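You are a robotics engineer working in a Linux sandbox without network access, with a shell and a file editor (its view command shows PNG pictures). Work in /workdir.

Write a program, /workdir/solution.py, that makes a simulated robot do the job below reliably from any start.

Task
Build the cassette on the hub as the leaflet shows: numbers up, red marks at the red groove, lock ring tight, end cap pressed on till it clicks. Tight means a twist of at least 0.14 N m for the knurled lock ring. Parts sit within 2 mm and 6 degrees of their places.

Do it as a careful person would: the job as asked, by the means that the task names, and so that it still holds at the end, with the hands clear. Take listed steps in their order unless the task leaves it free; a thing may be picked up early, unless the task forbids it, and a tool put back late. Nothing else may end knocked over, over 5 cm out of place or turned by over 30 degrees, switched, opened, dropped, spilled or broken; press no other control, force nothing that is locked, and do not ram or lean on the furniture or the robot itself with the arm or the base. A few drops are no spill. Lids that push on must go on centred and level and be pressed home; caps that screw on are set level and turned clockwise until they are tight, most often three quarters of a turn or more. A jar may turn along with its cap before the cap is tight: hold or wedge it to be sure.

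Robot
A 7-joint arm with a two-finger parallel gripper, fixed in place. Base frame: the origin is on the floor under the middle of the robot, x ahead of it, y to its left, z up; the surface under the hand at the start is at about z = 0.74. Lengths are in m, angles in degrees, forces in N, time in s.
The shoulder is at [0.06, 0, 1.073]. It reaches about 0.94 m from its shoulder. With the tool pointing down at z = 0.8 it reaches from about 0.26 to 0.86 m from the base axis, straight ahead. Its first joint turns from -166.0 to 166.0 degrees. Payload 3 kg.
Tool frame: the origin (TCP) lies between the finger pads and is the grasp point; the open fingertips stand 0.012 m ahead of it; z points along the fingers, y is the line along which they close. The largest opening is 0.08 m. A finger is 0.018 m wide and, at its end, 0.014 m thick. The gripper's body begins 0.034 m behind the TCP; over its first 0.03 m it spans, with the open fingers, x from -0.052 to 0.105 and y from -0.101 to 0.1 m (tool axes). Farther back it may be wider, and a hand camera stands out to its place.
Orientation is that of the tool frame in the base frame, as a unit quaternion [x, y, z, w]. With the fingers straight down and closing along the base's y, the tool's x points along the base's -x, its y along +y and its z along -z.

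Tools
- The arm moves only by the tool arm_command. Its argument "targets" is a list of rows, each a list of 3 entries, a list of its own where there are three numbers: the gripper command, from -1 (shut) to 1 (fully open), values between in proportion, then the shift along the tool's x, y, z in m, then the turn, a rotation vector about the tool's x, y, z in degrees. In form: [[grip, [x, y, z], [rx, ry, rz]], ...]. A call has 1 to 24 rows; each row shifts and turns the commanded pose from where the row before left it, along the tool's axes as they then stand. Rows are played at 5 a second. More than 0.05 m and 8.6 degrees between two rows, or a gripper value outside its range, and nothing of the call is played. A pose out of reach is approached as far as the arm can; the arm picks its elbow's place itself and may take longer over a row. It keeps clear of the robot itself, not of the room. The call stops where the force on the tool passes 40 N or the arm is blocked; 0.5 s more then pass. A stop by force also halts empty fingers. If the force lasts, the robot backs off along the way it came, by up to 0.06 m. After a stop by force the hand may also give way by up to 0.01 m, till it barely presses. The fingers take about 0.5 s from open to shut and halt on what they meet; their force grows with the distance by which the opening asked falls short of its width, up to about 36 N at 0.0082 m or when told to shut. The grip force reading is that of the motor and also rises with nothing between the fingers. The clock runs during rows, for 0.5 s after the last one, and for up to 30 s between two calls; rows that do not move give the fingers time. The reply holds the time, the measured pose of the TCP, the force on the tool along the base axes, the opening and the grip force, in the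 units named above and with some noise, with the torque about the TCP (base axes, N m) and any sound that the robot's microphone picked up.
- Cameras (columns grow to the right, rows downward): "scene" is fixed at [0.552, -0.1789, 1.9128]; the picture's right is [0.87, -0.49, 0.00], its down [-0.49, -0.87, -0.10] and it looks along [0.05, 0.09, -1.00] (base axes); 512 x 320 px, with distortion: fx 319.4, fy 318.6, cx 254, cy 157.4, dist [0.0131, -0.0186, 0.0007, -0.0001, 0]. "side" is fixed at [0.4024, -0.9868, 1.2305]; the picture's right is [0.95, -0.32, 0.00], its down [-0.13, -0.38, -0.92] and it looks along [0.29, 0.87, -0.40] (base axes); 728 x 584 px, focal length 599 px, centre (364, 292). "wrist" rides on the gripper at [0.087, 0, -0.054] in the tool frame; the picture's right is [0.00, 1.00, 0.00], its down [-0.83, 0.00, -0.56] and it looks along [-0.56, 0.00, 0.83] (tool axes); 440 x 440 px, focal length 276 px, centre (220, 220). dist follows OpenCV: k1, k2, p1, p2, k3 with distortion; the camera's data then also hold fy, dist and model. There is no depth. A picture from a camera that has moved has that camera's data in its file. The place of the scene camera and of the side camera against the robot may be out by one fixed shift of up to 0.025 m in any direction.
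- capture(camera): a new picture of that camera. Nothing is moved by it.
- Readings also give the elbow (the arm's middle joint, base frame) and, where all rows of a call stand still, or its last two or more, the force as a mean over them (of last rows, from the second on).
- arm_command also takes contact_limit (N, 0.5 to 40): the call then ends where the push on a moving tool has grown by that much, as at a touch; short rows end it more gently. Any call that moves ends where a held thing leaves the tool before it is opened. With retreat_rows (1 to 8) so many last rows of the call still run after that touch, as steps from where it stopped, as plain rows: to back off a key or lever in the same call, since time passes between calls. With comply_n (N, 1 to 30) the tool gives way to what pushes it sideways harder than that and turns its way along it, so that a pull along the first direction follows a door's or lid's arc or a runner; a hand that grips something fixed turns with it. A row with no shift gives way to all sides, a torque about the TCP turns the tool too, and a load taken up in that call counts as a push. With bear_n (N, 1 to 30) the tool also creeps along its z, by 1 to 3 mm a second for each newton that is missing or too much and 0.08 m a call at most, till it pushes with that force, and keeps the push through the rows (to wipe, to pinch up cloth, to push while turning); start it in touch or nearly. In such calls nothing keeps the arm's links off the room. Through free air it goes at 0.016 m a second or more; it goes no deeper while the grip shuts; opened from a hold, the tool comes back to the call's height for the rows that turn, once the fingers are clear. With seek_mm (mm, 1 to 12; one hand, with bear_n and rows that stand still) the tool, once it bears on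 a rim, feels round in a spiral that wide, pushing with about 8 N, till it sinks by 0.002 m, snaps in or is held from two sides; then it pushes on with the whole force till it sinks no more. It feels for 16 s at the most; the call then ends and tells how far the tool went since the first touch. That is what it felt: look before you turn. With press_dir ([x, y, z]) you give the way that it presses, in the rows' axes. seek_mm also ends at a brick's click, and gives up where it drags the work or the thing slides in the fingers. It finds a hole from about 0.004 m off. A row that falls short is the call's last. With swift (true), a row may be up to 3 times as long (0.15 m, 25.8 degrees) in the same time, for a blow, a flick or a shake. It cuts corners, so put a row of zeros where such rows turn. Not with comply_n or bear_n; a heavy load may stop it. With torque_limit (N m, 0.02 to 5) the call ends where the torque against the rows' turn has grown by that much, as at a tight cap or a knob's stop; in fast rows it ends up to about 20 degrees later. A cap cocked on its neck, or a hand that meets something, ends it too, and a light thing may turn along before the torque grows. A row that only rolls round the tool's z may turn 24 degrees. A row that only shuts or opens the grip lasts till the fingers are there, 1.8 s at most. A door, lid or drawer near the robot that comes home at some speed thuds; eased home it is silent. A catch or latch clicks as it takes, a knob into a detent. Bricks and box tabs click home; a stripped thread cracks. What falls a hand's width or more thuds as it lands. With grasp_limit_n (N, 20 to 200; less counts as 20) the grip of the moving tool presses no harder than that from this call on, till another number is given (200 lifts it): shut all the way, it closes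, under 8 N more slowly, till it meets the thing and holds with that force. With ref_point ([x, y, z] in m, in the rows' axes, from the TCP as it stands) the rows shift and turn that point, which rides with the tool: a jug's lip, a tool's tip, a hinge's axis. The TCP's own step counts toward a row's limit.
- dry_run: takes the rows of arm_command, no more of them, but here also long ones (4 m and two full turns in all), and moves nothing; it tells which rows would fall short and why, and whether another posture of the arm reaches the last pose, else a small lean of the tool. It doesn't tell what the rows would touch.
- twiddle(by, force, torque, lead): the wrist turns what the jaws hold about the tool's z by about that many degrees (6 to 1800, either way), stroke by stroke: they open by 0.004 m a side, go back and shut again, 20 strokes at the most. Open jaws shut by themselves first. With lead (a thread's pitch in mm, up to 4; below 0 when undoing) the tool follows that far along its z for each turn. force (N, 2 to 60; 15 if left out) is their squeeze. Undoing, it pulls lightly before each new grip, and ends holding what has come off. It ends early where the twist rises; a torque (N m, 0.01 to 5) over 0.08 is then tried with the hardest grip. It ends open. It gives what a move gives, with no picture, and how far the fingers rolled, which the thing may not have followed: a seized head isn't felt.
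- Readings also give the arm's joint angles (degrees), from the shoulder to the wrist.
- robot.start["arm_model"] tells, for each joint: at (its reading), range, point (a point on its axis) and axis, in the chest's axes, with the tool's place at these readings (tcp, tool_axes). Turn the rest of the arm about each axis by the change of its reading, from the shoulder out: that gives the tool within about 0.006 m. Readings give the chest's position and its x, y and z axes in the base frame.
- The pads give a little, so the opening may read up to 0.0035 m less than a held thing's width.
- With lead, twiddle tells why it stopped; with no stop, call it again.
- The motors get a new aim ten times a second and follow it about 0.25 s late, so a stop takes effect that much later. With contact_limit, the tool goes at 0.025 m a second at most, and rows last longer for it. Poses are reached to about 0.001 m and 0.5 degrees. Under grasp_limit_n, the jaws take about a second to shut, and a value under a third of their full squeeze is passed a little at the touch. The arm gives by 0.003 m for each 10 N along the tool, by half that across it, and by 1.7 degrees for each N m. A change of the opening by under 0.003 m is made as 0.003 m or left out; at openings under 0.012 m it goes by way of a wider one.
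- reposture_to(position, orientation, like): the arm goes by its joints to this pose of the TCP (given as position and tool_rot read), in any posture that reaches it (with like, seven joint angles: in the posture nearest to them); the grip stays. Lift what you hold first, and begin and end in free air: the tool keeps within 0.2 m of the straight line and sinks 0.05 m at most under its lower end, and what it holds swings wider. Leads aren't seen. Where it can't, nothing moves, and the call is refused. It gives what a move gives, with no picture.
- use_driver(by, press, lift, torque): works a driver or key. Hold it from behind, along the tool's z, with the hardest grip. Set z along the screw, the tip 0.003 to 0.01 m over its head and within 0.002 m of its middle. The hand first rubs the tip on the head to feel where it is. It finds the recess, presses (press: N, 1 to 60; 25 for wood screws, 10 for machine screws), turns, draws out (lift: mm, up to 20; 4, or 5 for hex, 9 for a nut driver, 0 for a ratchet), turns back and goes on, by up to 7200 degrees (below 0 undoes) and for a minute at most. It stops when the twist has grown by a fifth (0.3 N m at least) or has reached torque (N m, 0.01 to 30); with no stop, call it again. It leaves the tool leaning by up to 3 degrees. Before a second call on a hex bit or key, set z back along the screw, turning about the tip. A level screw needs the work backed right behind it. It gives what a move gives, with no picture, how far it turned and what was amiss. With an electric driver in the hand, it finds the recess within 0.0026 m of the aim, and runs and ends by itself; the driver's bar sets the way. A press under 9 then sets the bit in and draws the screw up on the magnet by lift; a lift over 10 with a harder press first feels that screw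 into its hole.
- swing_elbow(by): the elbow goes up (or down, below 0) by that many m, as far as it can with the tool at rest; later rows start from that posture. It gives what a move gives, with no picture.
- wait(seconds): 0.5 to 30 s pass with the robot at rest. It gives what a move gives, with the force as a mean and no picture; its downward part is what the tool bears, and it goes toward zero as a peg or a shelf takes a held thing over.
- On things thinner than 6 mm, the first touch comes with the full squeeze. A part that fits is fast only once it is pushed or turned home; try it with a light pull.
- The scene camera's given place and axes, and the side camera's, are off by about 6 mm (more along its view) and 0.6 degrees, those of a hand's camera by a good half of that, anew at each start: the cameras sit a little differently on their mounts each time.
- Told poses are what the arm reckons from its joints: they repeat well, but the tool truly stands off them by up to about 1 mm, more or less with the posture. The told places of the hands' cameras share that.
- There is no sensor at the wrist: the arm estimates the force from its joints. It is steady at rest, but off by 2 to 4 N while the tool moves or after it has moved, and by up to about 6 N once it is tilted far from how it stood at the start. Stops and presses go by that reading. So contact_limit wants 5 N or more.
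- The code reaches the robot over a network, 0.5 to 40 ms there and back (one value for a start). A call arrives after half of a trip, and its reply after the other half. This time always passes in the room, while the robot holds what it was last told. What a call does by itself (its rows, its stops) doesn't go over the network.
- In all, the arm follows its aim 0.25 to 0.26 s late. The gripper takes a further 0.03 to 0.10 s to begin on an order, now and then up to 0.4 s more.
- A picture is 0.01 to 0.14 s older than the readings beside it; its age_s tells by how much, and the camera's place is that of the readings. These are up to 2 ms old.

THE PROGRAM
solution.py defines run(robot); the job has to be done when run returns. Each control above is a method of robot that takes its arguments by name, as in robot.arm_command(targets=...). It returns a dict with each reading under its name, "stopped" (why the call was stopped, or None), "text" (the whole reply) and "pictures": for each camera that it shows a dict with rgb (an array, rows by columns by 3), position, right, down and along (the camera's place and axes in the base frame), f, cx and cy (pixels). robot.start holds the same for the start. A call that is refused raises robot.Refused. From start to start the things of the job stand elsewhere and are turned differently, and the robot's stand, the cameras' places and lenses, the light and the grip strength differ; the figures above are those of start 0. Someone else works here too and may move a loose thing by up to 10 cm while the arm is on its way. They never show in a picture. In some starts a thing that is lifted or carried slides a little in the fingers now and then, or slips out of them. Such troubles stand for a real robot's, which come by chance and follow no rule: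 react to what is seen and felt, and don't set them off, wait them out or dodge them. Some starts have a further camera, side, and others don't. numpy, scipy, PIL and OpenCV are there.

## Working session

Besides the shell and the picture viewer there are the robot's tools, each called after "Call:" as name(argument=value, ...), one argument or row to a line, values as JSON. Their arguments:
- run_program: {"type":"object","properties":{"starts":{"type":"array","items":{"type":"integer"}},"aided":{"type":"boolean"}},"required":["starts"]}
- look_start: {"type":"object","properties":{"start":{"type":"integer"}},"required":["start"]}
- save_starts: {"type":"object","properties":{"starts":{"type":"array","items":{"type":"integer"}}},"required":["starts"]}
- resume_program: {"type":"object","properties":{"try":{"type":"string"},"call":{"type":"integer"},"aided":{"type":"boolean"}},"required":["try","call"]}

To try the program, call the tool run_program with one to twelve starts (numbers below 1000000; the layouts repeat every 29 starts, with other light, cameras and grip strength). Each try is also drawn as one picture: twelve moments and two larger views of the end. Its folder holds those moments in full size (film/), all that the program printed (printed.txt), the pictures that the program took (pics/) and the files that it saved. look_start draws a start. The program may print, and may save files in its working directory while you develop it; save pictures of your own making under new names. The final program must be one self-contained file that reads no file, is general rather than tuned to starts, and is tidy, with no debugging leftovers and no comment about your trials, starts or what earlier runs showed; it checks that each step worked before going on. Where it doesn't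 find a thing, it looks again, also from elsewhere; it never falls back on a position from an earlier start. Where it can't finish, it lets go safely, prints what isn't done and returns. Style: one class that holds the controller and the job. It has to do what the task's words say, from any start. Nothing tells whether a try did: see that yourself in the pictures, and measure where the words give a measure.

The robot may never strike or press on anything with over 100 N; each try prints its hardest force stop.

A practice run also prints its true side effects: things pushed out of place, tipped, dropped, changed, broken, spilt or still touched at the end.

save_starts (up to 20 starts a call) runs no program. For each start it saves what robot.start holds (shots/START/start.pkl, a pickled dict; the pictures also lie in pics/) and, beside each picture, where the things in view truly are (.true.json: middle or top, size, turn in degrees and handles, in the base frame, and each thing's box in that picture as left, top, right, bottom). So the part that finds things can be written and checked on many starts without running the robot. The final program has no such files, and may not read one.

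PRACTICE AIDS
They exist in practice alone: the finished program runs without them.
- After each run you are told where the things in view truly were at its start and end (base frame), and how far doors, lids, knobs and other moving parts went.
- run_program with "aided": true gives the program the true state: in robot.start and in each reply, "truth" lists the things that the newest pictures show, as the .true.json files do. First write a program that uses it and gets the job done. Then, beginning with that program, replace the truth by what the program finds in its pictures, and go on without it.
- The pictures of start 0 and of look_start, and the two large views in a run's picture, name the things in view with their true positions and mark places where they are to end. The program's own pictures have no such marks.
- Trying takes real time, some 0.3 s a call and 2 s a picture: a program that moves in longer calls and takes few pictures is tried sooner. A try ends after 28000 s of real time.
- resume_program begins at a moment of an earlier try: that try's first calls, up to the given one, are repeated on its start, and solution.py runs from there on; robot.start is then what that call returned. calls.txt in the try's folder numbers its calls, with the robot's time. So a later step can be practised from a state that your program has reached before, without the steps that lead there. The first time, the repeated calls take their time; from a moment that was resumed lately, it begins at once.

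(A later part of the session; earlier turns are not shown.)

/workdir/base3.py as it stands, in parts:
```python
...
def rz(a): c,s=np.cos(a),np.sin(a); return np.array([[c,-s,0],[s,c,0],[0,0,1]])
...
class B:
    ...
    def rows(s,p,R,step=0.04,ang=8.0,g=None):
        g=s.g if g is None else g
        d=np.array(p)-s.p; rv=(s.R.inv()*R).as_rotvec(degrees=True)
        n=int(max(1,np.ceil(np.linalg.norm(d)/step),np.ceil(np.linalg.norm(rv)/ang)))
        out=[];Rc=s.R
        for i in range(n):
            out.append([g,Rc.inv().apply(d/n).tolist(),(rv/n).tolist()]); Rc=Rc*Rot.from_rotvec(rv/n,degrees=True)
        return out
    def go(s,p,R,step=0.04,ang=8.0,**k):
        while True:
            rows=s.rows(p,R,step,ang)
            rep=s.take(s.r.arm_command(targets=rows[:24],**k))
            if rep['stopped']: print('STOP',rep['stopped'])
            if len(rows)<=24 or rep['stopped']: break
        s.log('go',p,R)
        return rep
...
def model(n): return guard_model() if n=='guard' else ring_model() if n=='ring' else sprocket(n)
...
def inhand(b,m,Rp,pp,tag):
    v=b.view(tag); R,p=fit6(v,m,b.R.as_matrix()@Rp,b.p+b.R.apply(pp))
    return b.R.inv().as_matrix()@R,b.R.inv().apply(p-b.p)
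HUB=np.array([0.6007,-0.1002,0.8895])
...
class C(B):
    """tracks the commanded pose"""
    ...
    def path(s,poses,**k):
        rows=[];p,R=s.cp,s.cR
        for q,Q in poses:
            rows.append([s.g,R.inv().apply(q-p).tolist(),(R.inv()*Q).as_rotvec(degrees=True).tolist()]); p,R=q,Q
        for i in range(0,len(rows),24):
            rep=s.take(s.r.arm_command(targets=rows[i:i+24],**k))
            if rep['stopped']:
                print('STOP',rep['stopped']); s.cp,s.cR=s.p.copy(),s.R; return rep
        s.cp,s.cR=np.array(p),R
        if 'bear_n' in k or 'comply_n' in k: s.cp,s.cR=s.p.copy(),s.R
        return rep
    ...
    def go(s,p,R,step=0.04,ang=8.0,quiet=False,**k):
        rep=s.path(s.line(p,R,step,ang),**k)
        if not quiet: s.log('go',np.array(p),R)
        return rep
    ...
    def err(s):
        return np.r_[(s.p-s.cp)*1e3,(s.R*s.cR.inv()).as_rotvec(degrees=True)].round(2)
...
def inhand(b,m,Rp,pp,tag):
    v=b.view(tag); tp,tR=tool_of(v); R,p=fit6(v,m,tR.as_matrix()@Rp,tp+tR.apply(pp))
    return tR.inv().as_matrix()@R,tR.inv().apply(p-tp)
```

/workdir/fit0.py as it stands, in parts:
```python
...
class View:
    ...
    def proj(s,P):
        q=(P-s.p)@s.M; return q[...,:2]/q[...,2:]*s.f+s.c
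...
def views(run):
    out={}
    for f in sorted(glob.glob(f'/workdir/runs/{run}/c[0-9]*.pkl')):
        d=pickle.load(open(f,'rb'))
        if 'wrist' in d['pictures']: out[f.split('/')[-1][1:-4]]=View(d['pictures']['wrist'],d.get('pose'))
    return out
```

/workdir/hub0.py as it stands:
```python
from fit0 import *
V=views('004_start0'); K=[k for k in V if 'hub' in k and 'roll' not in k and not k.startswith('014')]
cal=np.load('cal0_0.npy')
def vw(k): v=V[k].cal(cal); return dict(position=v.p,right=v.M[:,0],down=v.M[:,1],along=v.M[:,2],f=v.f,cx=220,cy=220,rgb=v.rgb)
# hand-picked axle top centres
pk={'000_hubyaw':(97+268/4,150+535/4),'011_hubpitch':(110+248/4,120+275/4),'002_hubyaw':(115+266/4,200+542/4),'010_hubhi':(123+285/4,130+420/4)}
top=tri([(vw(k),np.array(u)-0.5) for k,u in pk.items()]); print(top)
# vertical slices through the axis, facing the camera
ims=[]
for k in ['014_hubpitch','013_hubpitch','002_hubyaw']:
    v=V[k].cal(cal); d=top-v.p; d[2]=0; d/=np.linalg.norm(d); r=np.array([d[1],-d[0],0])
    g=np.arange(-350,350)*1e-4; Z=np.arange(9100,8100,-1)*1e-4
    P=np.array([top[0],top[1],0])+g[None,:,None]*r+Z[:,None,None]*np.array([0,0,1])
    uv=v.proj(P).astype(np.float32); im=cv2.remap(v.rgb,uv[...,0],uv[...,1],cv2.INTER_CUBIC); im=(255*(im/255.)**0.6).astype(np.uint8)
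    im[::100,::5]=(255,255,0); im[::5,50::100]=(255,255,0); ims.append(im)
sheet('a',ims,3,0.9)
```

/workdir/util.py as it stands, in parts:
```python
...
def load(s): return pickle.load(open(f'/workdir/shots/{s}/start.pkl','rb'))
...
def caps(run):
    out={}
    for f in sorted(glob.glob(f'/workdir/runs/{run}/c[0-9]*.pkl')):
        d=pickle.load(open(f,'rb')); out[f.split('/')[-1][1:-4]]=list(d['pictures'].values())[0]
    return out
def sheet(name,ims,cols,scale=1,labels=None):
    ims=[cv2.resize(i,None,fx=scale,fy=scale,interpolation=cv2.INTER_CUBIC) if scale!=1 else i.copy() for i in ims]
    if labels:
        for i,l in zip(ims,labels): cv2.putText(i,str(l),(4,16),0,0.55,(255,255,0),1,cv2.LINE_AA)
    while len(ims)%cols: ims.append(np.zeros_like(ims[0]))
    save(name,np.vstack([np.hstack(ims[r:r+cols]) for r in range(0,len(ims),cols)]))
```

View /workdir/tmp/s.png

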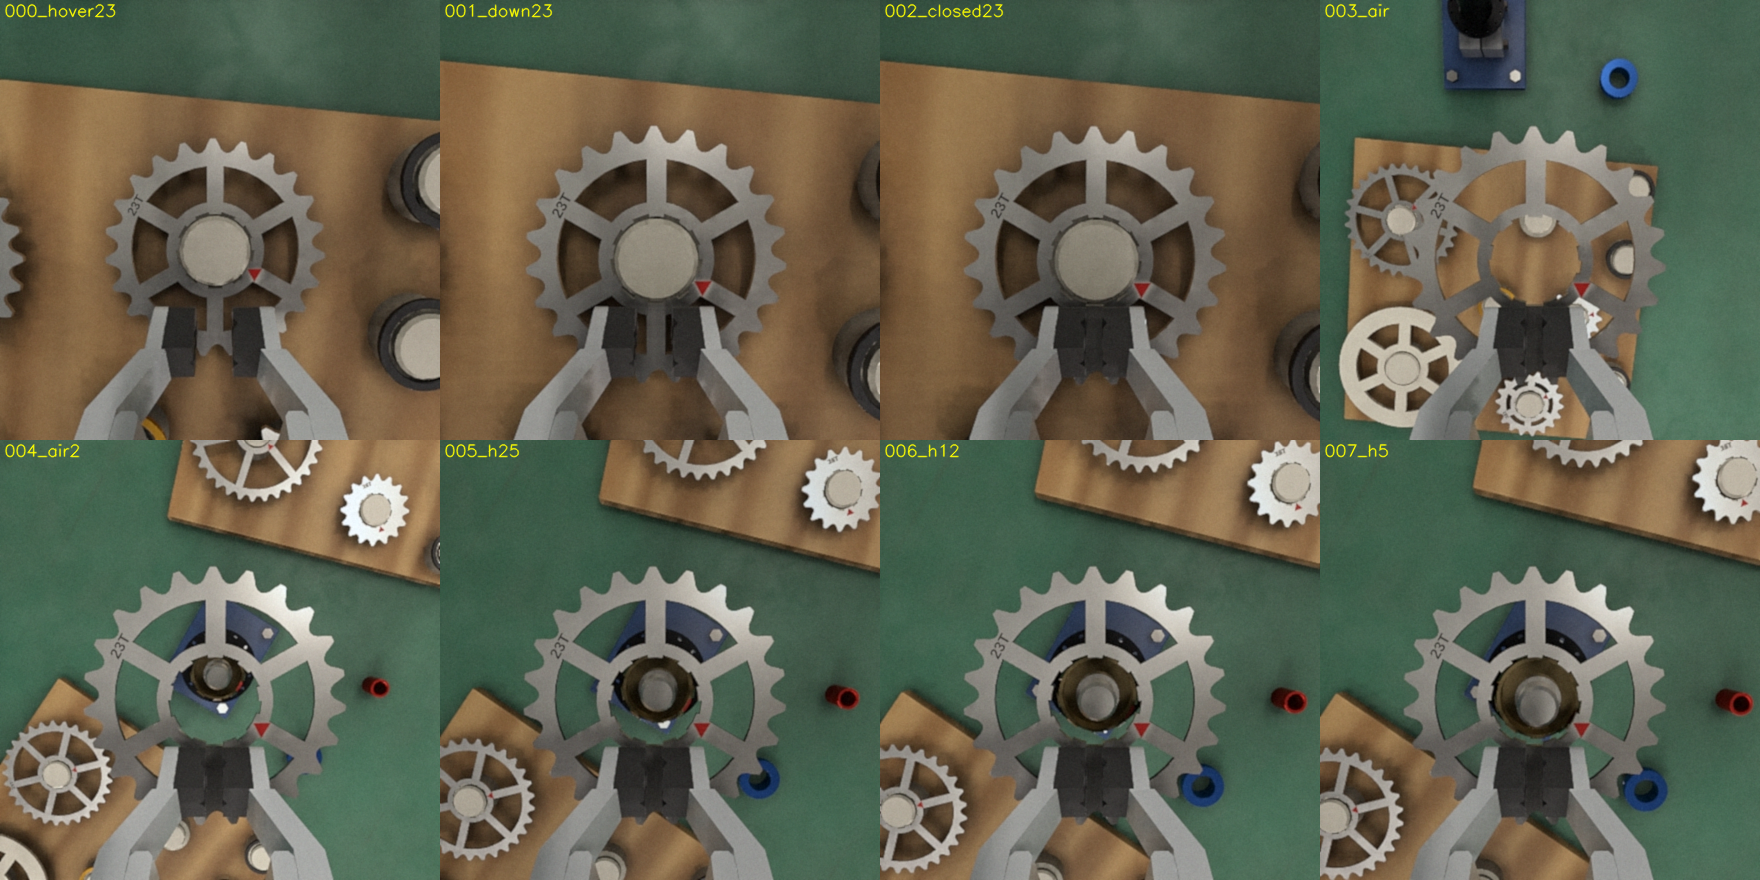

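View /workdir/tmp/z.png

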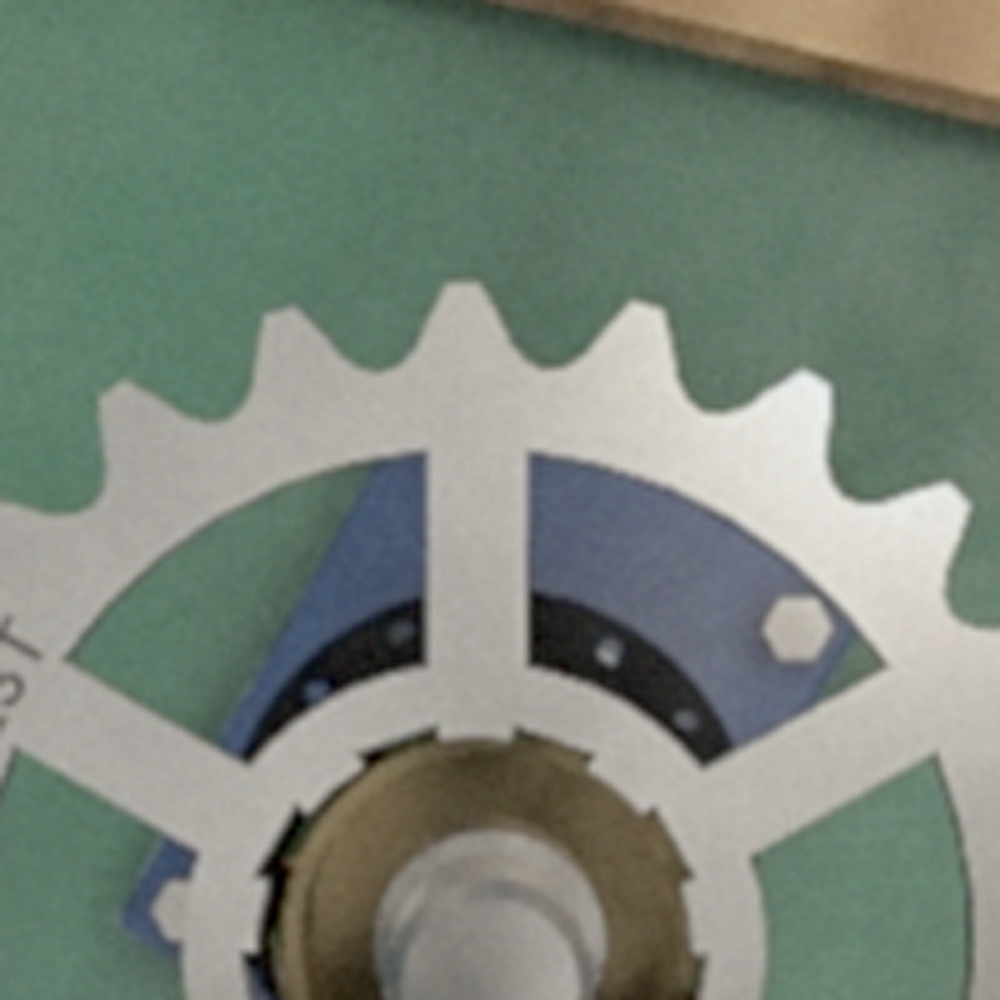

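```bash
cd /workdir; cat base3.py > solution.py; cat >> solution.py <<'EOF'
def run(robot):
    b=C(robot); b.g=-1.0; m=model(23)
    Rp=np.array([[-0.44001577043879053, 0.7469788899749767, 0.4984061192410351], [0.8622185883734702, 0.5065322401630507, 0.002048301408938848], [-0.25092873017735073, 0.43063630549124987, -0.8669412579664377]]); pp=np.array([0.017499610992679736, 0.0004942500484234236, 0.02377168080401328])
    for e in [(0,0,0),(0.5,0,0),(-0.5,0,0),(0,0.5,0),(0,-0.5,0),(1,0,0),(-1,0,0),(0,1,0),(0,-1,0),(0,-1.5,0),(0,0,3),(0,0,-3),(0,0,6),(0,0,-6),(0,0,10),(2,0,0),(-2,0,0)]:
        Rp,pp=inhand(b,m,Rp,pp,'up')
        R=Rot.from_matrix(rz(np.pi+np.radians(e[2]))@Rp.T); p=HUB-R.apply(pp)+[e[0]*1e-3,e[1]*1e-3,0]
        b.go(p+[0,0,0.004],R,step=0.005,quiet=True); F0=np.array(b.rep['ft_force'])
        out=[]
        for z in (2,1,0,-1,-2,-3,-5,-7,-9):
            b.go(p+[0,0,z*1e-3],R,step=0.001,quiet=True); F=np.array(b.rep['ft_force'])-F0
            q=(b.p+b.R.apply(pp)-HUB)*1e3
            out.append('%4.1f %4.1f %4.1f F %4.1f %4.1f %4.1f'%(*q,*F))
            if F[2]>4: break
        print('==',e); print('\n'.join(out))
        inhand(b,m,Rp,pp,'dn')
        b.go(p+[0,0,0.012],R,step=0.003,quiet=True)
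EOF
```

```text
(no output)
```

Call:
resume_program(
  try="008_start0",
  call=20,
  aided=true,
)

```text
start 0: the program ran to its end; ended at 174 s after 171 calls; force stops 0; side effects: gear is still touched; picture: runs/009_start0/film.png
truly, at the start (base frame, m): spoke guard middle [0.693, 0.269, 0.765], turned -95.0 degrees; gold shim middle [0.586, 0.198, 0.765], turned -95.0 degrees; thirty-two tooth sprocket middle [0.681, -0.313, 0.765], turned -108.0 degrees; black spacer middle [0.439, 0.071, 0.765], turned -95.0 degrees; twenty-nine tooth sprocket middle [0.688, 0.104, 0.765], turned -45.0 degrees; black spacer middle [0.446, 0.146, 0.765], turned -95.0 degrees; twenty-six tooth sprocket middle [0.741, -0.457, 0.765], turned -53.0 degrees; black spacer middle [0.447, -0.317, 0.765], turned -73.0 degrees; twenty-three tooth sprocket middle [0.542, 0.102, 0.765], turned -120.0 degrees; black spacer middle [0.469, -0.389, 0.765], turned -73.0 degrees; twenty tooth sprocket middle [0.624, -0.519, 0.765], turned -13.0 degrees; black spacer middle [0.491, -0.461, 0.765], turned -73.0 degrees; eighteen tooth sprocket middle [0.552, 0.312, 0.765], turned -65.0 degrees; black spacer middle [0.513, -0.532, 0.765], turned -73.0 degrees; sixteen tooth sprocket middle [0.538, -0.309, 0.765], turned -128.0 degrees; black spacer middle [0.459, 0.29, 0.765], turned -95.0 degrees
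truly, at the end (base frame, m): spoke guard middle [0.693, 0.269, 0.765], turned -95.0 degrees; gold shim middle [0.586, 0.198, 0.765], turned -95.0 degrees; thirty-two tooth sprocket middle [0.681, -0.313, 0.765], turned -108.0 degrees; black spacer middle [0.439, 0.071, 0.765], turned -95.0 degrees; twenty-nine tooth sprocket middle [0.688, 0.104, 0.765], turned -45.0 degrees; black spacer middle [0.446, 0.146, 0.765], turned -95.0 degrees; twenty-six tooth sprocket middle [0.741, -0.457, 0.765], turned -53.0 degrees; black spacer middle [0.447, -0.317, 0.765], turned -73.0 degrees; twenty-three tooth sprocket middle [0.602, -0.099, 0.907], turned -90.0 degrees; black spacer middle [0.469, -0.389, 0.765], turned -73.0 degrees; twenty tooth sprocket middle [0.624, -0.519, 0.765], turned -13.0 degrees; black spacer middle [0.491, -0.461, 0.765], turned -73.0 degrees; eighteen tooth sprocket middle [0.552, 0.312, 0.765], turned -65.0 degrees; black spacer middle [0.513, -0.532, 0.765], turned -73.0 degrees; sixteen tooth sprocket middle [0.538, -0.309, 0.765], turned -128.0 degrees; black spacer middle [0.459, 0.29, 0.765], turned -95.0 degrees
1.1
 0.8  0.4  2.8 F -1.5  1.3  0.1
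 0.8  0.5  2.9 F -1.5  1.4  0.4
 1.3  1.5  1.9 F -0.2  1.0  2.4
 1.4  1.4  1.8 F -1.1  0.5  6.8
in hand shift [ 0.   -0.01  0.11] turn [-0.13 -0.21 -0.05] 0.78
in hand shift [ 0.02 -0.01  0.12] turn [-0.11 -0.21 -0.06] 0.77
== (0, 0, -3)
 1.9  0.9  6.0 F -1.0 -0.9  0.7
 1.9  0.9  6.0 F -1.1 -1.0  0.7
 1.8  0.9  5.0 F -0.8 -1.7  0.6
 1.9  0.8  3.7 F -0.3 -0.8  0.5
 1.8  0.6  2.7 F -0.4 -0.2  1.4
 2.1  1.0  2.0 F  0.3  0.6  1.5
 2.2  1.0  2.1 F -1.0  0.3  6.6
in hand shift [-0.03 -0.01  0.05] turn [-0.16 -0.12  0.03] 0.76
in hand shift [-0.01  0.01  0.02] turn [-0.2  -0.08  0.02] 0.75
== (0, 0, 6)
 1.9  0.6  6.4 F  0.3 -1.6  0.5
 1.9  0.6  6.3 F  0.3 -1.6  0.5
 2.1  0.7  5.1 F -0.3 -1.8  0.3
 2.1  0.6  3.8 F  1.3 -1.6  0.3
 2.1  0.6  3.9 F  1.3 -1.6  0.2
 2.0  0.8  2.8 F  1.4 -0.9  0.7
 2.1  0.8  1.9 F  1.2 -0.6  4.1
in hand shift [-0.01 -0.02  0.09] turn [0.02 0.19 0.03] 0.77
in hand shift [-0.01 -0.03  0.06] turn [0.12 0.03 0.03] 0.77
== (0, 0, -6)
 2.3  0.4  6.8 F -0.2  0.0  0.1
 2.6  0.5  5.8 F  0.4 -0.6  0.0
 2.6  0.5  5.9 F  0.2 -0.5  0.0
 2.4  0.6  4.6 F  0.7  0.3  0.1
 2.5  0.5  3.0 F -0.2  0.0  0.3
 2.5  0.5  3.2 F -0.1  0.0  0.3
 2.3  0.6  1.9 F  0.3 -0.7  3.7
 2.3  0.6  1.8 F -1.2 -1.2  8.9
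in hand shift [-0.02  0.01 -0.03] turn [-0.39 -0.06  0.  ] 0.76
in hand shift [ 0.    0.03 -0.04] turn [-0.32 -0.04 -0.  ] 0.76
== (0, 0, 10)
 2.5  0.0  7.9 F -0.6 -0.5  0.4
 2.6  0.0  6.6 F -0.1  0.3 -0.1
 2.5  0.1  5.4 F -0.8  1.4  1.2
 2.5  0.2  5.5 F -0.9  1.4  1.2
 3.2  1.0  4.2 F -0.3  1.1  0.9
 3.1  1.0  3.3 F -0.7  2.1  0.9
 3.0  1.0  2.0 F -1.1  2.7  2.1
 3.0  0.9  2.1 F -2.0  2.8  6.3
in hand shift [-0.   -0.05  0.15] turn [0.05 0.15 0.02] 0.76
in hand shift [-0.01 -0.04  0.12] turn [0.16 0.09 0.01] 0.77
== (2, 0, 0)
 4.9  0.3  8.4 F -1.4  1.1 -1.0
 5.0  0.3  7.2 F -1.4  1.6 -0.7
 5.0  0.3  6.0 F -1.1  0.5  1.0
 5.0  0.3  5.0 F -1.5  0.0 -0.6
 5.0  0.4  5.1 F -1.5  0.1 -0.7
 5.1  0.3  3.8 F -1.2 -0.2  0.3
 5.4  0.8  2.1 F -1.9 -1.2  2.2
 5.4  0.8  2.2 F -2.5 -1.4  5.1
in hand shift [ 0.    0.01 -0.02] turn [0.16 0.02 0.03] 0.77
in hand shift [ 0.03  0.02 -0.12] turn [ 0.02 -0.13 -0.02] 0.77
== (-2, 0, 0)
 1.1  0.5  8.3 F  0.2 -0.9 -0.9
 1.0  0.9  7.2 F  0.0 -0.6 -0.9
 0.8  0.7  5.9 F -0.7 -0.1 -1.6
 0.9  0.8  5.9 F -0.6  0.0 -1.7
 1.0  0.5  4.8 F -0.5 -0.7 -0.9
 0.7  0.5  3.7 F -0.3  0.2  0.7
 1.6  1.0  2.0 F -0.6 -0.3  1.1
 1.4  1.0  2.0 F -1.9 -0.7  5.2
in hand shift [-0.02 -0.02  0.09] turn [0.14 0.13 0.01] 0.77
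```

```bash
cd /workdir; grep -v 'in hand' runs/009_start0/printed.txt | head -110
```

```text
== (0, 0, 0)
-0.2 -0.3  2.4 F -0.9 -0.9 -0.3
-0.2 -0.3  2.0 F -1.4 -0.8  1.9
-0.1  0.3  1.6 F -2.1 -1.2  5.0
== (0.5, 0, 0)
 0.3  0.4  1.9 F -0.1  0.0 -0.1
 0.3  0.4  1.8 F -0.7 -0.2  2.7
 0.3  0.4  1.7 F -0.4 -0.2  3.0
 0.3  0.5  1.6 F -1.0 -0.4  5.1
== (-0.5, 0, 0)
-0.0  0.1  2.5 F -1.2  0.7 -0.1
 0.1 -0.0  1.9 F -0.5  0.8 -0.4
-0.0  0.1  1.9 F -0.4  1.0  0.6
-0.0  0.1  1.8 F -1.5  0.6  4.3
== (0, 0.5, 0)
 0.3  1.3  3.1 F -0.9  1.1  0.5
-0.1  1.0  2.1 F -0.6  1.0  1.0
 0.0  1.0  1.9 F -0.5  1.1  3.0
-0.1  1.0  1.8 F -0.5  1.0  4.0
 0.2  1.0  1.4 F -0.7  1.1  5.4
== (0, -0.5, 0)
 0.3 -0.4  4.0 F -1.0  0.9 -1.5
 0.4 -0.3  2.5 F -0.2  0.4 -1.3
 0.1 -0.4  2.0 F  0.1  0.2 -0.2
 0.1 -0.4  2.0 F -0.1 -0.1  2.1
 0.0 -0.4  2.1 F -0.7 -0.2  4.4
== (1, 0, 0)
 1.8  0.9  4.5 F  0.4 -0.2  0.8
 1.5  0.6  3.4 F  0.5 -1.0  1.2
 1.6  0.8  2.2 F  1.2 -0.6  1.1
 1.7  0.7  2.0 F  1.2 -1.0  3.8
 1.7  0.8  2.0 F  1.3 -1.2  4.1
== (-1, 0, 0)
-0.4  0.2  4.4 F  0.5 -0.9  1.4
-0.5  0.5  3.3 F -0.4 -0.8  2.0
-0.4  0.4  2.2 F -0.4  0.1  1.6
-0.3  0.6  2.0 F  0.6  0.3  3.1
-0.3  0.6  2.0 F  0.2  0.1  5.5
== (0, 1, 0)
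 0.7  1.4  5.0 F -0.5  0.0  0.6
 0.7  1.7  3.8 F -0.6  1.5  0.2
 0.6  1.6  2.7 F -0.4  1.1  1.4
 0.5  1.6  2.8 F -0.4  1.1  1.4
 0.8  1.8  1.8 F -0.3  1.3  3.3
 0.8  1.8  1.8 F -0.5  0.9  5.0
== (0, -1, 0)
 0.9 -0.3  5.2 F -1.1 -0.2  0.3
 0.9 -0.3  4.3 F -1.0 -1.1  1.2
 0.7 -0.2  3.1 F -1.0 -1.5  1.6
 1.0 -0.2  2.3 F -1.6 -1.0  0.6
 1.0 -0.1  1.8 F -1.3  0.4  2.1
 1.0 -0.1  1.8 F -1.7  0.1  4.3
== (0, -1.5, 0)
 0.5 -0.9  5.6 F  0.2  0.0  0.1
 0.5 -1.0  4.3 F  0.4 -0.8  0.1
 0.5 -1.0  4.3 F  0.5 -0.8  0.1
 1.1 -0.1  3.2 F  0.1 -2.0  1.1
 0.9 -0.1  1.9 F -0.3 -1.4  0.6
 1.1 -0.1  1.9 F  0.2 -1.5  3.2
 1.1 -0.0  1.8 F -0.5 -1.7  6.2
== (0, 0, 3)
 0.8  0.6  6.3 F -0.3 -0.7  1.3
 0.7  0.5  4.9 F -0.3 -0.1  0.3
 0.7  0.6  3.9 F -1.5  1.2  1.1
 0.8  0.4  2.8 F -1.5  1.3  0.1
 0.8  0.5  2.9 F -1.5  1.4  0.4
 1.3  1.5  1.9 F -0.2  1.0  2.4
 1.4  1.4  1.8 F -1.1  0.5  6.8
== (0, 0, -3)
 1.9  0.9  6.0 F -1.0 -0.9  0.7
 1.9  0.9  6.0 F -1.1 -1.0  0.7
 1.8  0.9  5.0 F -0.8 -1.7  0.6
 1.9  0.8  3.7 F -0.3 -0.8  0.5
 1.8  0.6  2.7 F -0.4 -0.2  1.4
 2.1  1.0  2.0 F  0.3  0.6  1.5
 2.2  1.0  2.1 F -1.0  0.3  6.6
== (0, 0, 6)
 1.9  0.6  6.4 F  0.3 -1.6  0.5
 1.9  0.6  6.3 F  0.3 -1.6  0.5
 2.1  0.7  5.1 F -0.3 -1.8  0.3
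 2.1  0.6  3.8 F  1.3 -1.6  0.3
 2.1  0.6  3.9 F  1.3 -1.6  0.2
 2.0  0.8  2.8 F  1.4 -0.9  0.7
 2.1  0.8  1.9 F  1.2 -0.6  4.1
== (0, 0, -6)
 2.3  0.4  6.8 F -0.2  0.0  0.1
 2.6  0.5  5.8 F  0.4 -0.6  0.0
 2.6  0.5  5.9 F  0.2 -0.5  0.0
 2.4  0.6  4.6 F  0.7  0.3  0.1
 2.5  0.5  3.0 F -0.2  0.0  0.3
 2.5  0.5  3.2 F -0.1  0.0  0.3
 2.3  0.6  1.9 F  0.3 -0.7  3.7
 2.3  0.6  1.8 F -1.2 -1.2  8.9
== (0, 0, 10)
 2.5  0.0  7.9 F -0.6 -0.5  0.4
 2.6  0.0  6.6 F -0.1  0.3 -0.1
 2.5  0.1  5.4 F -0.8  1.4  1.2
 2.5  0.2  5.5 F -0.9  1.4  1.2
 3.2  1.0  4.2 F -0.3  1.1  0.9
 3.1  1.0  3.3 F -0.7  2.1  0.9
 3.0  1.0  2.0 F -1.1  2.7  2.1
 3.0  0.9  2.1 F -2.0  2.8  6.3
== (2, 0, 0)
 4.9  0.3  8.4 F -1.4  1.1 -1.0
 5.0  0.3  7.2 F -1.4  1.6 -0.7
 5.0  0.3  6.0 F -1.1  0.5  1.0
 5.0  0.3  5.0 F -1.5  0.0 -0.6
 5.0  0.4  5.1 F -1.5  0.1 -0.7
 5.1  0.3  3.8 F -1.2 -0.2  0.3
 5.4  0.8  2.1 F -1.9 -1.2  2.2
```

```bash
cd /workdir; python -c "
from util import *
c=caps('009_start0')
ks=list(c)
ks=[ks[0],ks[1],ks[9],ks[19]]
sheet('z',[(255*(c[k]['rgb'][195:325,150:280]/255.)**0.7).astype(np.uint8) for k in ks],2,6,ks)
"
```

```text
(no output)
```

View /workdir/tmp/z.png

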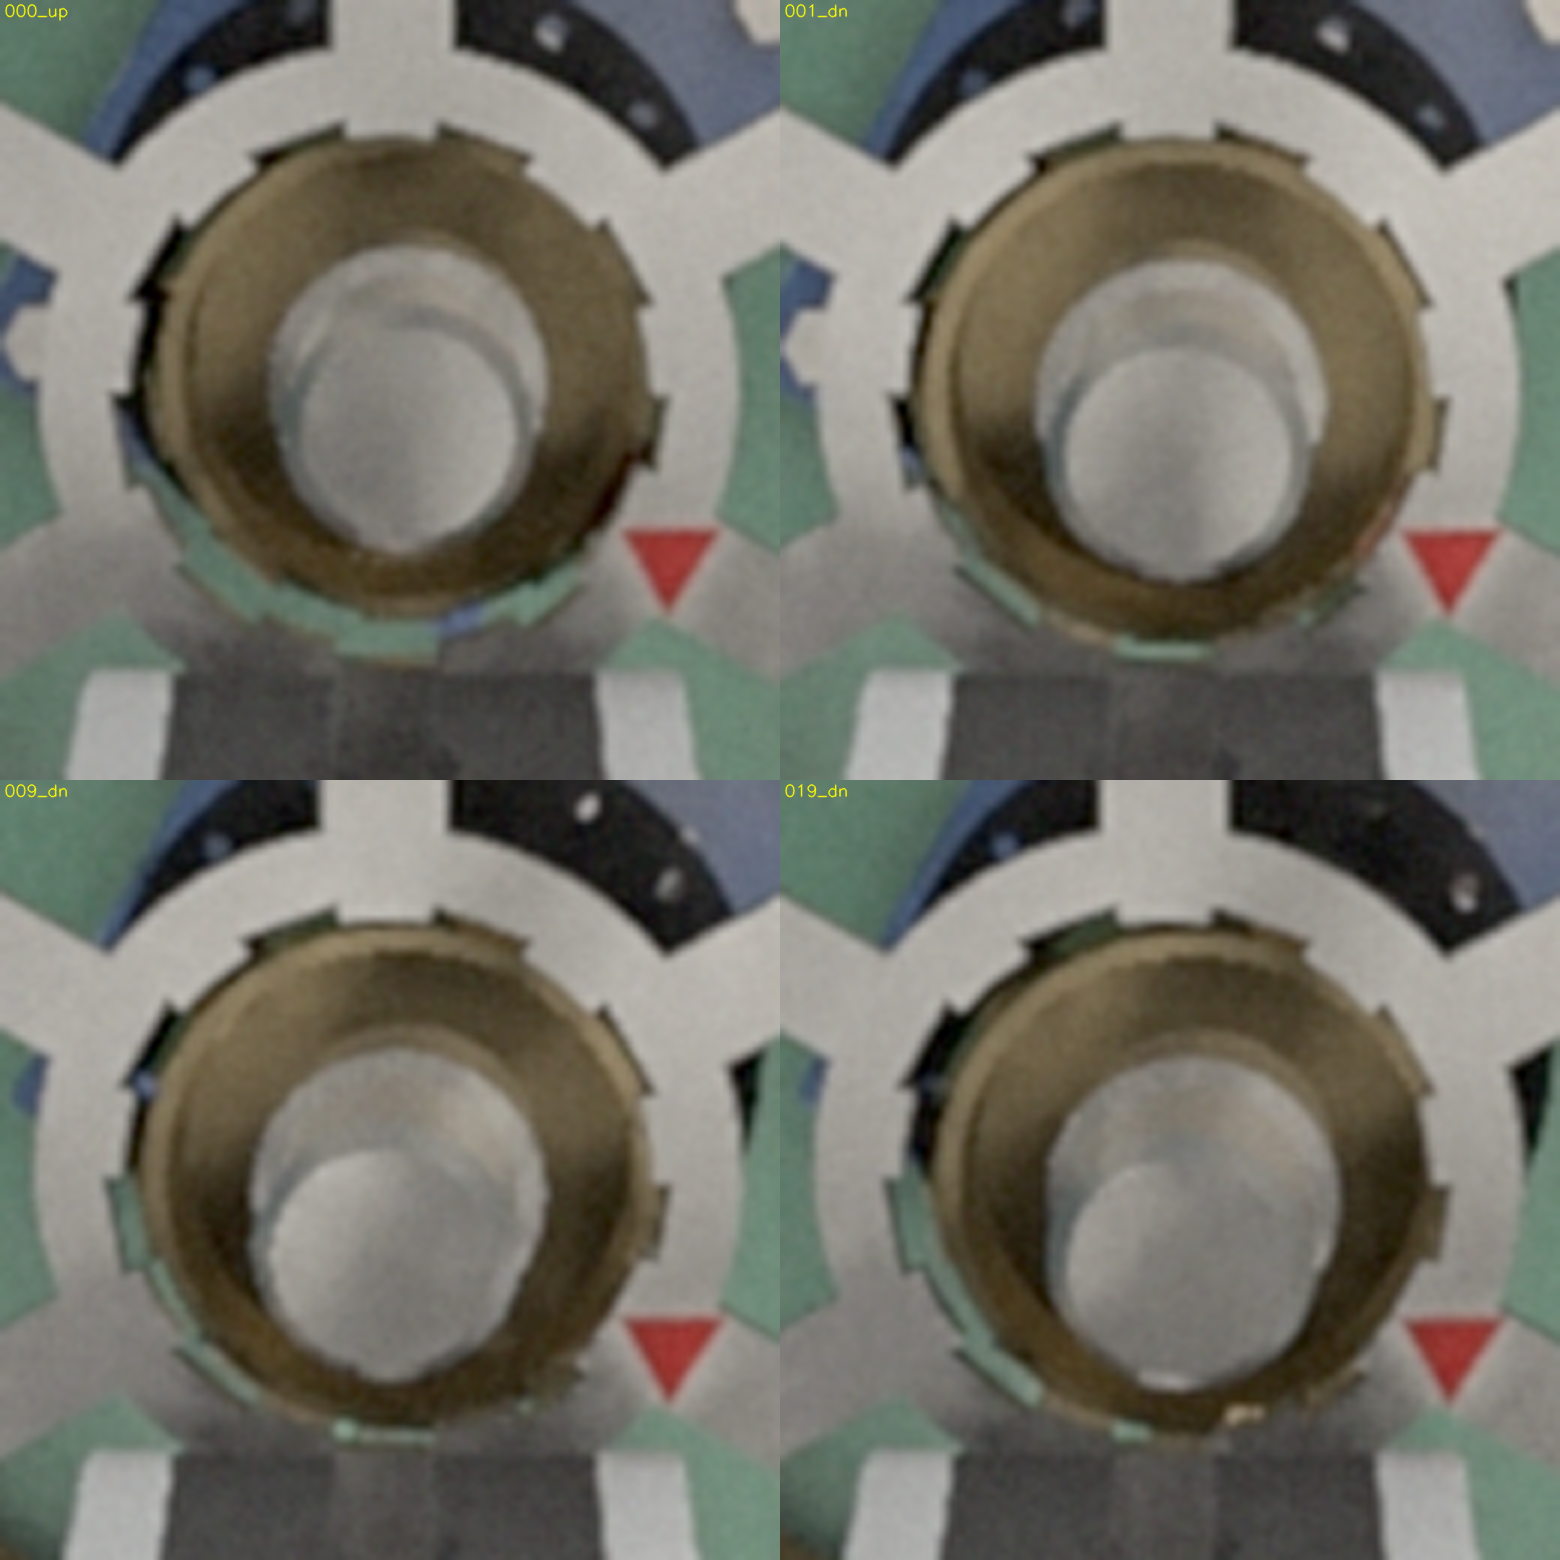

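```bash
cd /workdir; python - <<'EOF'
s=open('base3.py').read()
s=s.replace("""            rows.append([s.g,R.inv().apply(q-p).tolist(),(R.inv()*Q).as_rotvec(degrees=True).tolist()]); p,R=q,Q""","""            d=R.inv().apply(q-p).round(4); rv=(R.inv()*Q).as_rotvec(degrees=True).round(1)
            rows.append([s.g,d.tolist(),rv.tolist()]); p,R=p+R.apply(d),R*Rot.from_rotvec(rv,degrees=True)""")
open('base3.py','w').write(s)
EOF
cat base3.py > solution.py; cat >> solution.py <<'EOF'
def run(robot):
    b=C(robot); b.g=-1.0; m=model(23)
    Rp=np.array([[-0.44001577043879053, 0.7469788899749767, 0.4984061192410351], [0.8622185883734702, 0.5065322401630507, 0.002048301408938848], [-0.25092873017735073, 0.43063630549124987, -0.8669412579664377]]); pp=np.array([0.017499610992679736, 0.0004942500484234236, 0.02377168080401328])
    for e in [(-0.6,-0.4,0),(0,0,0),(1,0,0),(-1.6,0,0),(-0.6,1,0),(-0.6,-1.6,0),(-0.6,-0.4,3),(-0.6,-0.4,-3),(-0.6,-0.4,6),(-0.6,-0.4,-6),(2,0,0)]:
        Rp,pp=inhand(b,m,Rp,pp,'up')
        R=Rot.from_matrix(rz(np.pi+np.radians(e[2]))@Rp.T); p=HUB-R.apply(pp)+[e[0]*1e-3,e[1]*1e-3,0]
        b.go(p+[0,0,0.003],R,step=0.005,quiet=True); print('==',e,b.err()); t=b.rep['clock']
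        b.path([(b.cp,b.cR)]*3,bear_n=5,seek_mm=3,press_dir=b.cR.inv().apply([0,0,-1]).tolist())
        print(b.rep['clock']-t,((b.p+b.R.apply(pp)-HUB)*1e3).round(1),b.rep['ft_force'],b.rep['opening']); print([l for l in b.rep['text'].split('\n') if ':' not in l[:20]])
        inhand(b,m,Rp,pp,'dn')
        b.go(np.r_[b.cp[:2],p[2]+0.012],b.cR,step=0.004)
EOF
```

```text
(no output)
```

Call:
resume_program(
  try="008_start0",
  call=20,
  aided=true,
)

```text
start 0: the program ran to its end; ended at 153 s after 55 calls; force stops 1, the hardest at 40 N; side effects: none; picture: runs/010_start0/film.png
truly, at the start (base frame, m): spoke guard middle [0.693, 0.269, 0.765], turned -95.0 degrees; gold shim middle [0.586, 0.198, 0.765], turned -95.0 degrees; thirty-two tooth sprocket middle [0.681, -0.313, 0.765], turned -108.0 degrees; black spacer middle [0.439, 0.071, 0.765], turned -95.0 degrees; twenty-nine tooth sprocket middle [0.688, 0.104, 0.765], turned -45.0 degrees; black spacer middle [0.446, 0.146, 0.765], turned -95.0 degrees; twenty-six tooth sprocket middle [0.741, -0.457, 0.765], turned -53.0 degrees; black spacer middle [0.447, -0.317, 0.765], turned -73.0 degrees; twenty-three tooth sprocket middle [0.542, 0.102, 0.765], turned -120.0 degrees; black spacer middle [0.469, -0.389, 0.765], turned -73.0 degrees; twenty tooth sprocket middle [0.624, -0.519, 0.765], turned -13.0 degrees; black spacer middle [0.491, -0.461, 0.765], turned -73.0 degrees; eighteen tooth sprocket middle [0.552, 0.312, 0.765], turned -65.0 degrees; black spacer middle [0.513, -0.532, 0.765], turned -73.0 degrees; sixteen tooth sprocket middle [0.538, -0.309, 0.765], turned -128.0 degrees; black spacer middle [0.459, 0.29, 0.765], turned -95.0 degrees
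truly, at the end (base frame, m): spoke guard middle [0.693, 0.269, 0.765], turned -95.0 degrees; gold shim middle [0.586, 0.198, 0.765], turned -95.0 degrees; thirty-two tooth sprocket middle [0.681, -0.313, 0.765], turned -108.0 degrees; black spacer middle [0.439, 0.071, 0.765], turned -95.0 degrees; twenty-nine tooth sprocket middle [0.688, 0.104, 0.765], turned -45.0 degrees; black spacer middle [0.446, 0.146, 0.765], turned -95.0 degrees; twenty-six tooth sprocket middle [0.741, -0.457, 0.765], turned -53.0 degrees; black spacer middle [0.447, -0.317, 0.765], turned -73.0 degrees; twenty-three tooth sprocket middle [0.599, -0.095, 0.887], turned -109.0 degrees; black spacer middle [0.469, -0.389, 0.765], turned -73.0 degrees; twenty tooth sprocket middle [0.624, -0.519, 0.765], turned -13.0 degrees; black spacer middle [0.491, -0.461, 0.765], turned -73.0 degrees; eighteen tooth sprocket middle [0.552, 0.312, 0.765], turned -65.0 degrees; black spacer middle [0.513, -0.532, 0.765], turned -73.0 degrees; sixteen tooth sprocket middle [0.538, -0.309, 0.765], turned -128.0 degrees; black spacer middle [0.459, 0.29, 0.765], turned -95.0 degrees
14 -0.28]
STOP stopped in row 3: the held thing left the tool; the commanded pose is now the measured one
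7.900000000000006 [ 0.1  4.7 -2.6] [0.2, -2.4, 1.7] 0.0
["joints allow a turn about the tool's z of: [280.0, -110.0]", 'the tool went since the first touch: [0.0, 0.005, -0.0049]']
in hand shift [ 0.24  1.12 -0.9 ] turn [-0.71  0.67 -0.18] 0.16
go t 122.5 [0.5893, -0.0724, 0.9134] err [-0.5 -0.2 -0. ] 0.00 F [-1.0, -0.7, -1.0] T [0.08, -0.26, 0.09] op 0.0 28.4 [-1.7, 9.3, -4.7, 134.8, -24.0, 30.4, -102.3]
in hand shift [-0.3   0.76 -1.96] turn [ 2.75 -0.07 -1.5 ] 0.18
== (-0.6, -0.4, 6) [-0.52 -0.37  0.38  0.14  0.26  0.16]
STOP stopped in row 3: the force on the tool passed its limit at 40 N (the readings are from after the stop); the commanded pose is now the measured one
4.3999999999999915 [-0.8  1.4 -2.3] [-0.8, -0.7, 1.4] 0.0
["joints allow a turn about the tool's z of: [290.0, -100.0]", 'the tool went since the first touch: [0.0001, 0.0021, -0.0005]']
in hand shift [ 0.32 -0.08  1.13] turn [ 0.63  1.64 -0.02] 0.16
go t 129.7 [0.5852, -0.0784, 0.9138] err [ 0.2  0.  -0.5] 0.00 F [-1.5, -1.8, 0.3] T [0.25, -0.19, 0.05] op 0.0 27.9 [-3.1, 8.2, -4.5, 137.1, -27.3, 26.7, -111.6]
in hand shift [-0.11 -0.24  0.58] turn [ 2.05  1.8  -0.6 ] 0.16
== (-0.6, -0.4, -6) [ 0.69 -0.22 -0.12 -0.19  0.18 -0.11]
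STOP stopped in row 3: it sank and bears again, or is held from two sides; the commanded pose is now the measured one
8.400000000000006 [-5.4  1.6 -6.7] [-2.3, -2.5, 1.9] 0.0
["joints allow a turn about the tool's z of: [280.0, -120.0]", 'the tool went since the first touch: [-0.0052, 0.0021, -0.0063]']
in hand shift [ 0.11  0.08 -2.8 ] turn [ 4.89 -0.6  -0.5 ] 0.17
go t 141.1 [0.5843, -0.0749, 0.912] err [-0.3 -0.1 -0.5] 0.11 F [-1.1, -2.2, -0.1] T [0.46, -0.08, -0.03] op 0.0 28.1 [0.0, 8.8, -6.3, 135.8, -33.3, 30.2, -93.9]
in hand shift [-0.27 -0.55 -0.45] turn [ 3.78 -4.88 -0.53] 0.17
== (2, 0, 0) [ 0.55  0.06 -0.2  -0.1  -0.18 -0.09]
STOP stopped in row 3: it sank and bears again, or is held from two sides; the commanded pose is now the measured one
8.599999999999994 [-3.1  2.4 -7.9] [-0.3, -1.6, 2.3] 0.0
["joints allow a turn about the tool's z of: [280.0, -110.0]", 'the tool went since the first touch: [-0.0057, 0.0019, -0.0074]']
in hand shift [ 1.86 -0.06  0.86] turn [ 0.39  0.87 -0.11] 0.22
go t 152.7 [0.585, -0.0746, 0.912] err [-0.2 -0.5 -0.2] 0.16 F [-0.9, -0.6, -1.3] T [0.09, -0.2, -0.05] op 0.0 27.8 [0.6, 9.8, -5.4, 133.7, -36.1, 35.4, -99.6]
```

```bash
cd /workdir; cut -c1-330 runs/010_start0/printed.txt | head -70
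```

```text
in hand shift [ 0.04 -0.01  0.15] turn [0.1  0.24 0.12] 0.76
== (-0.6, -0.4, 0) [-0.62  0.7  -0.13  0.37 -0.05  0.11]
17.800000000000004 [-1.7  0.1 -3.6] [0.4, -2.6, 3.0] 0.0059
["joints allow a turn about the tool's z of: [190.0, -140.0]", 'the tool went since the first touch: [-0.0005, 0.0006, -0.0007]']
in hand shift [ 0.53 -0.31 -0.83] turn [1.45 1.04 0.55] 0.79
go t 40.3 [0.5856, -0.0767, 0.9111] err [-0.1 -0.5 -2. ] 0.60 F [-1.6, -3.1, -1.6] T [0.23, -0.17, 0.0] op 0.0059 35.8 [6.4, 8.8, -12.8, 137.4, -59.1, 27.0, -73.0]
in hand shift [ 0.66 -0.21 -1.  ] turn [1.54 1.1  0.97] 0.78
== (0, 0, 0) [-0.72 -0.01 -1.95  0.31  0.61 -0.13]
17.700000000000003 [-1.   0.8 -4.4] [-3.1, -14.9, 7.4] 0.0059
["joints allow a turn about the tool's z of: [280.0, -140.0]", 'the tool went since the first touch: [-0.0006, 0.0006, -0.0008]']
in hand shift [ 0.26 -0.35 -1.61] turn [2.8  1.56 0.09] 0.82
go t 60.8 [0.5855, -0.0752, 0.9044] err [-0.3 -0.4 -8.8] 0.62 F [2.9, -13.0, -14.1] T [0.2, -0.3, 0.15] op 0.0059 36.1 [6.8, 9.7, -12.7, 137.2, -63.2, 27.4, -68.6]
in hand shift [ 0.5  -0.58 -7.05] turn [12.24  4.77  0.17] 0.83
== (1, 0, 0) [-1.64 -0.01 -3.48  0.14  0.34 -0.01]
STOP stopped in row 3: it sank and bears again, or is held from two sides; the commanded pose is now the measured one
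7.800000000000004 [ -0.5   0.8 -38.1] [-1.8, -2.2, 2.0] 0.0059
["joints allow a turn about the tool's z of: [160.0, -160.0]", 'the tool went since the first touch: [-0.0008, -0.0011, -0.034]']
in hand shift [-0.41 -0.69  2.32] turn [-6.45  1.56 -1.39] 0.78
go t 72.7 [0.5837, -0.0728, 0.9134] err [-0.2  0.   0. ] 0.15 F [-2.3, -1.5, -1.1] T [0.18, -0.26, 0.08] op 0.0059 35.7 [9.2, 8.3, -13.7, 138.2, -79.7, 30.1, -51.9]
in hand shift [-0.34 -0.66  2.18] turn [-6.44  1.61 -1.29] 0.84
== (-1.6, 0, 0) [ 0.08 -0.02 -0.39 -0.46 -0.32  0.04]
STOP stopped in row 3: it sank and bears again, or is held from two sides; the commanded pose is now the measured one
6.400000000000006 [-0.2 -0.5 -9.2] [-2.4, -2.7, 2.8] 0.0059
["joints allow a turn about the tool's z of: [160.0, -160.0]", 'the tool went since the first touch: [0.0004, -0.0003, -0.0048]']
in hand shift [-0.6   0.41  5.39] turn [-7.43 -7.61 -0.26] 0.83
go t 82.0 [0.5842, -0.0739, 0.914] err [-0.1 -0.2  0.2] 0.20 F [-1.8, -2.3, 0.2] T [0.39, -0.14, 0.22] op 0.0059 35.8 [8.8, 8.2, -13.6, 138.2, -79.3, 29.6, -53.3]
in hand shift [-0.41  0.27  4.43] turn [-5.59 -6.06 -0.13] 0.83
== (-0.6, 1, 0) [ 0.19 -0.3  -0.19 -0.11 -0.17 -0.13]
STOP stopped in row 3: it sank and bears again, or is held from two sides; the commanded pose is now the measured one
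3.8000000000000114 [-0.8  1.2 -6.7] [-1.3, -2.9, 1.9] 0.0059
["joints allow a turn about the tool's z of: [180.0, -140.0]", 'the tool went since the first touch: [-0.0005, 0.0011, -0.0082]']
in hand shift [-0.56  1.54  7.62] turn [-14.23  -5.59  -0.05] 0.79
go t 88.6 [0.5851, -0.0728, 0.9135] err [-0.3 -0.2 -0.1] 0.16 F [-1.5, -2.7, -0.5] T [0.39, -0.22, -0.02] op 0.0059 35.5 [7.1, 8.5, -12.3, 137.4, -64.4, 29.1, -67.7]
in hand shift [-0.57  1.45  7.47] turn [-13.7   -5.94   0.04] 0.79
== (-0.6, -1.6, 0) [-0.68  0.08  0.27  0.09 -0.28  0.01]
STOP stopped in row 3: it sank and bears again, or is held from two sides; the commanded pose is now the measured one
6.699999999999989 [-1.1  0.1 -1.4] [-0.2, -2.3, 1.8] 0.0059
["joints allow a turn about the tool's z of: [280.0, -110.0]", 'the tool went since the first touch: [-0.0002, 0.0021, -0.0036]']
in hand shift [0.03 0.02 0.75] turn [-0.33 -2.47  0.02] 0.79
go t 98.0 [0.5863, -0.0773, 0.9127] err [ 0.   0.  -0.5] 0.00 F [-0.5, -1.2, -1.2] T [0.24, -0.08, -0.05] op 0.0059 35.7 [-1.2, 8.2, -6.7, 137.9, -30.2, 24.1, -100.4]
in hand shift [-0.05  0.04  0.69] turn [-0.33 -2.52  0.06] 0.77
== (-0.6, -0.4, 3) [ 0.35 -0.07  0.12  0.15  0.04 -0.18]
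STOP stopped in row 3: it sank and bears again, or is held from two sides; the commanded pose is now the measured one
11.5 [-1.   0.5 -1.2] [-1.5, -1.2, 1.1] 0.0059
["joints allow a turn about the tool's z of: [280.0, -110.0]", 'the tool went since the first touch: [0.0003, 0.0015, -0.0035]']
in hand shift [-0.1  -0.1   0.71] turn [-1.56 -1.43 -0.21] 0.77
go t 112.0 [0.5875, -0.0772, 0.9132] err [ 0.6 -0.2  0. ] 0.16 F [0.4, -0.4, -0.4] T [0.21, -0.12, -0.03] op 0.0059 35.5 [-1.6, 8.7, -5.6, 136.3, -27.6, 27.6, -103.0]
in hand shift [-0.14 -0.11  0.69] turn [-1.52 -1.43 -0.26] 0.76
== (-0.6, -0.4, -3) [ 0.63  0.08 -0.06 -0.22 -0.14 -0.28]
STOP stopped in row 3: the held thing left the tool; the commanded pose is now the measured one
7.900000000000006 [ 0.1  4.7 -2.6] [0.2, -2.4, 1.7] 0.0
["joints allow a turn about the tool's z of: [280.0, -110.0]", 'the tool went since the first touch: [0.0, 0.005, -0.0049]']
in hand shift [ 0.24  1.12 -0.9 ] turn [-0.71  0.67 -0.18] 0.16
go t 122.5 [0.5893, -0.0724, 0.9134] err [-0.5 -0.2 -0. ] 0.00 F [-1.0, -0.7, -1.0] T [0.08, -0.26, 0.09] op 0.0 28.4 [-1.7, 9.3, -4.7, 134.8, -24.0, 30.4, -102.3]
in hand shift [-0.3   0.76 -1.96] turn [ 2.75 -0.07 -1.5 ] 0.18
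== (-0.6, -0.4, 6) [-0.52 -0.37  0.38  0.14  0.26  0.16]
STOP stopped in row 3: the force on the tool passed its limit at 40 N (the readings are from after the stop); the commanded pose is now the measured one
4.3999999999999915 [-0.8  1.4 -2.3] [-0.8, -0.7, 1.4] 0.0
["joints allow a turn about the tool's z of: [290.0, -100.0]", 'the tool went since the first touch: [0.0001, 0.0021, -0.0005]']
in hand shift [ 0.32 -0.08  1.13] turn [ 0.63  1.64 -0.02] 0.16
go t 129.7 [0.5852, -0.0784, 0.9138] err [ 0.2  0.  -0.5] 0.00 F [-1.5, -1.8, 0.3] T [0.25, -0.19, 0.05] op 0.0 27.9 [-3.1, 8.2, -4.5, 137.1, -27.3, 26.7, -111.6]
in hand shift [-0.11 -0.24  0.58] turn [ 2.05  1.8  -0.6 ] 0.16
== (-0.6, -0.4, -6) [ 0.69 -0.22 -0.12 -0.19  0.18 -0.11]
STOP stopped in row 3: it sank and bears again, or is held from two sides; the commanded pose is now the measured one
8.400000000000006 [-5.4  1.6 -6.7] [-2.3, -2.5, 1.9] 0.0
["joints allow a turn about the tool's z of: [280.0, -120.0]", 'the tool went since the first touch: [-0.0052, 0.0021, -0.0063]']
in hand shift [ 0.11  0.08 -2.8 ] turn [ 4.89 -0.6  -0.5 ] 0.17
go t 141.1 [0.5843, -0.0749, 0.912] err [-0.3 -0.1 -0.5] 0.11 F [-1.1, -2.2, -0.1] T [0.46, -0.08, -0.03] op 0.0 28.1 [0.0, 8.8, -6.3, 135.8, -33.3, 30.2, -93.9]
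in hand shift [-0.27 -0.55 -0.45] turn [ 3.78 -4.88 -0.53] 0.17
== (2, 0, 0) [ 0.55  0.06 -0.2  -0.1  -0.18 -0.09]
```

```bash
cd /workdir; python hub0.py; python -c "
from fit0 import *
V=views('004_start0'); cal=np.load('cal0_0.npy')
ims=[]
for k in ['000_hubyaw','002_hubyaw','004_hubyaw','011_hubpitch','012_hubpitch','014_hubpitch']:
    v=V[k].cal(cal); u=v.proj(np.array([0.6007,-0.1002,0.885])).astype(int)
    im=cv2.getRectSubPix(v.rgb,(140,140),tuple(map(float,u))); ims.append((255*(im/255.)**0.65).astype(np.uint8))
sheet('z',ims,3,4)
"
```

```text
[ 0.6007 -0.1002  0.9051]
```

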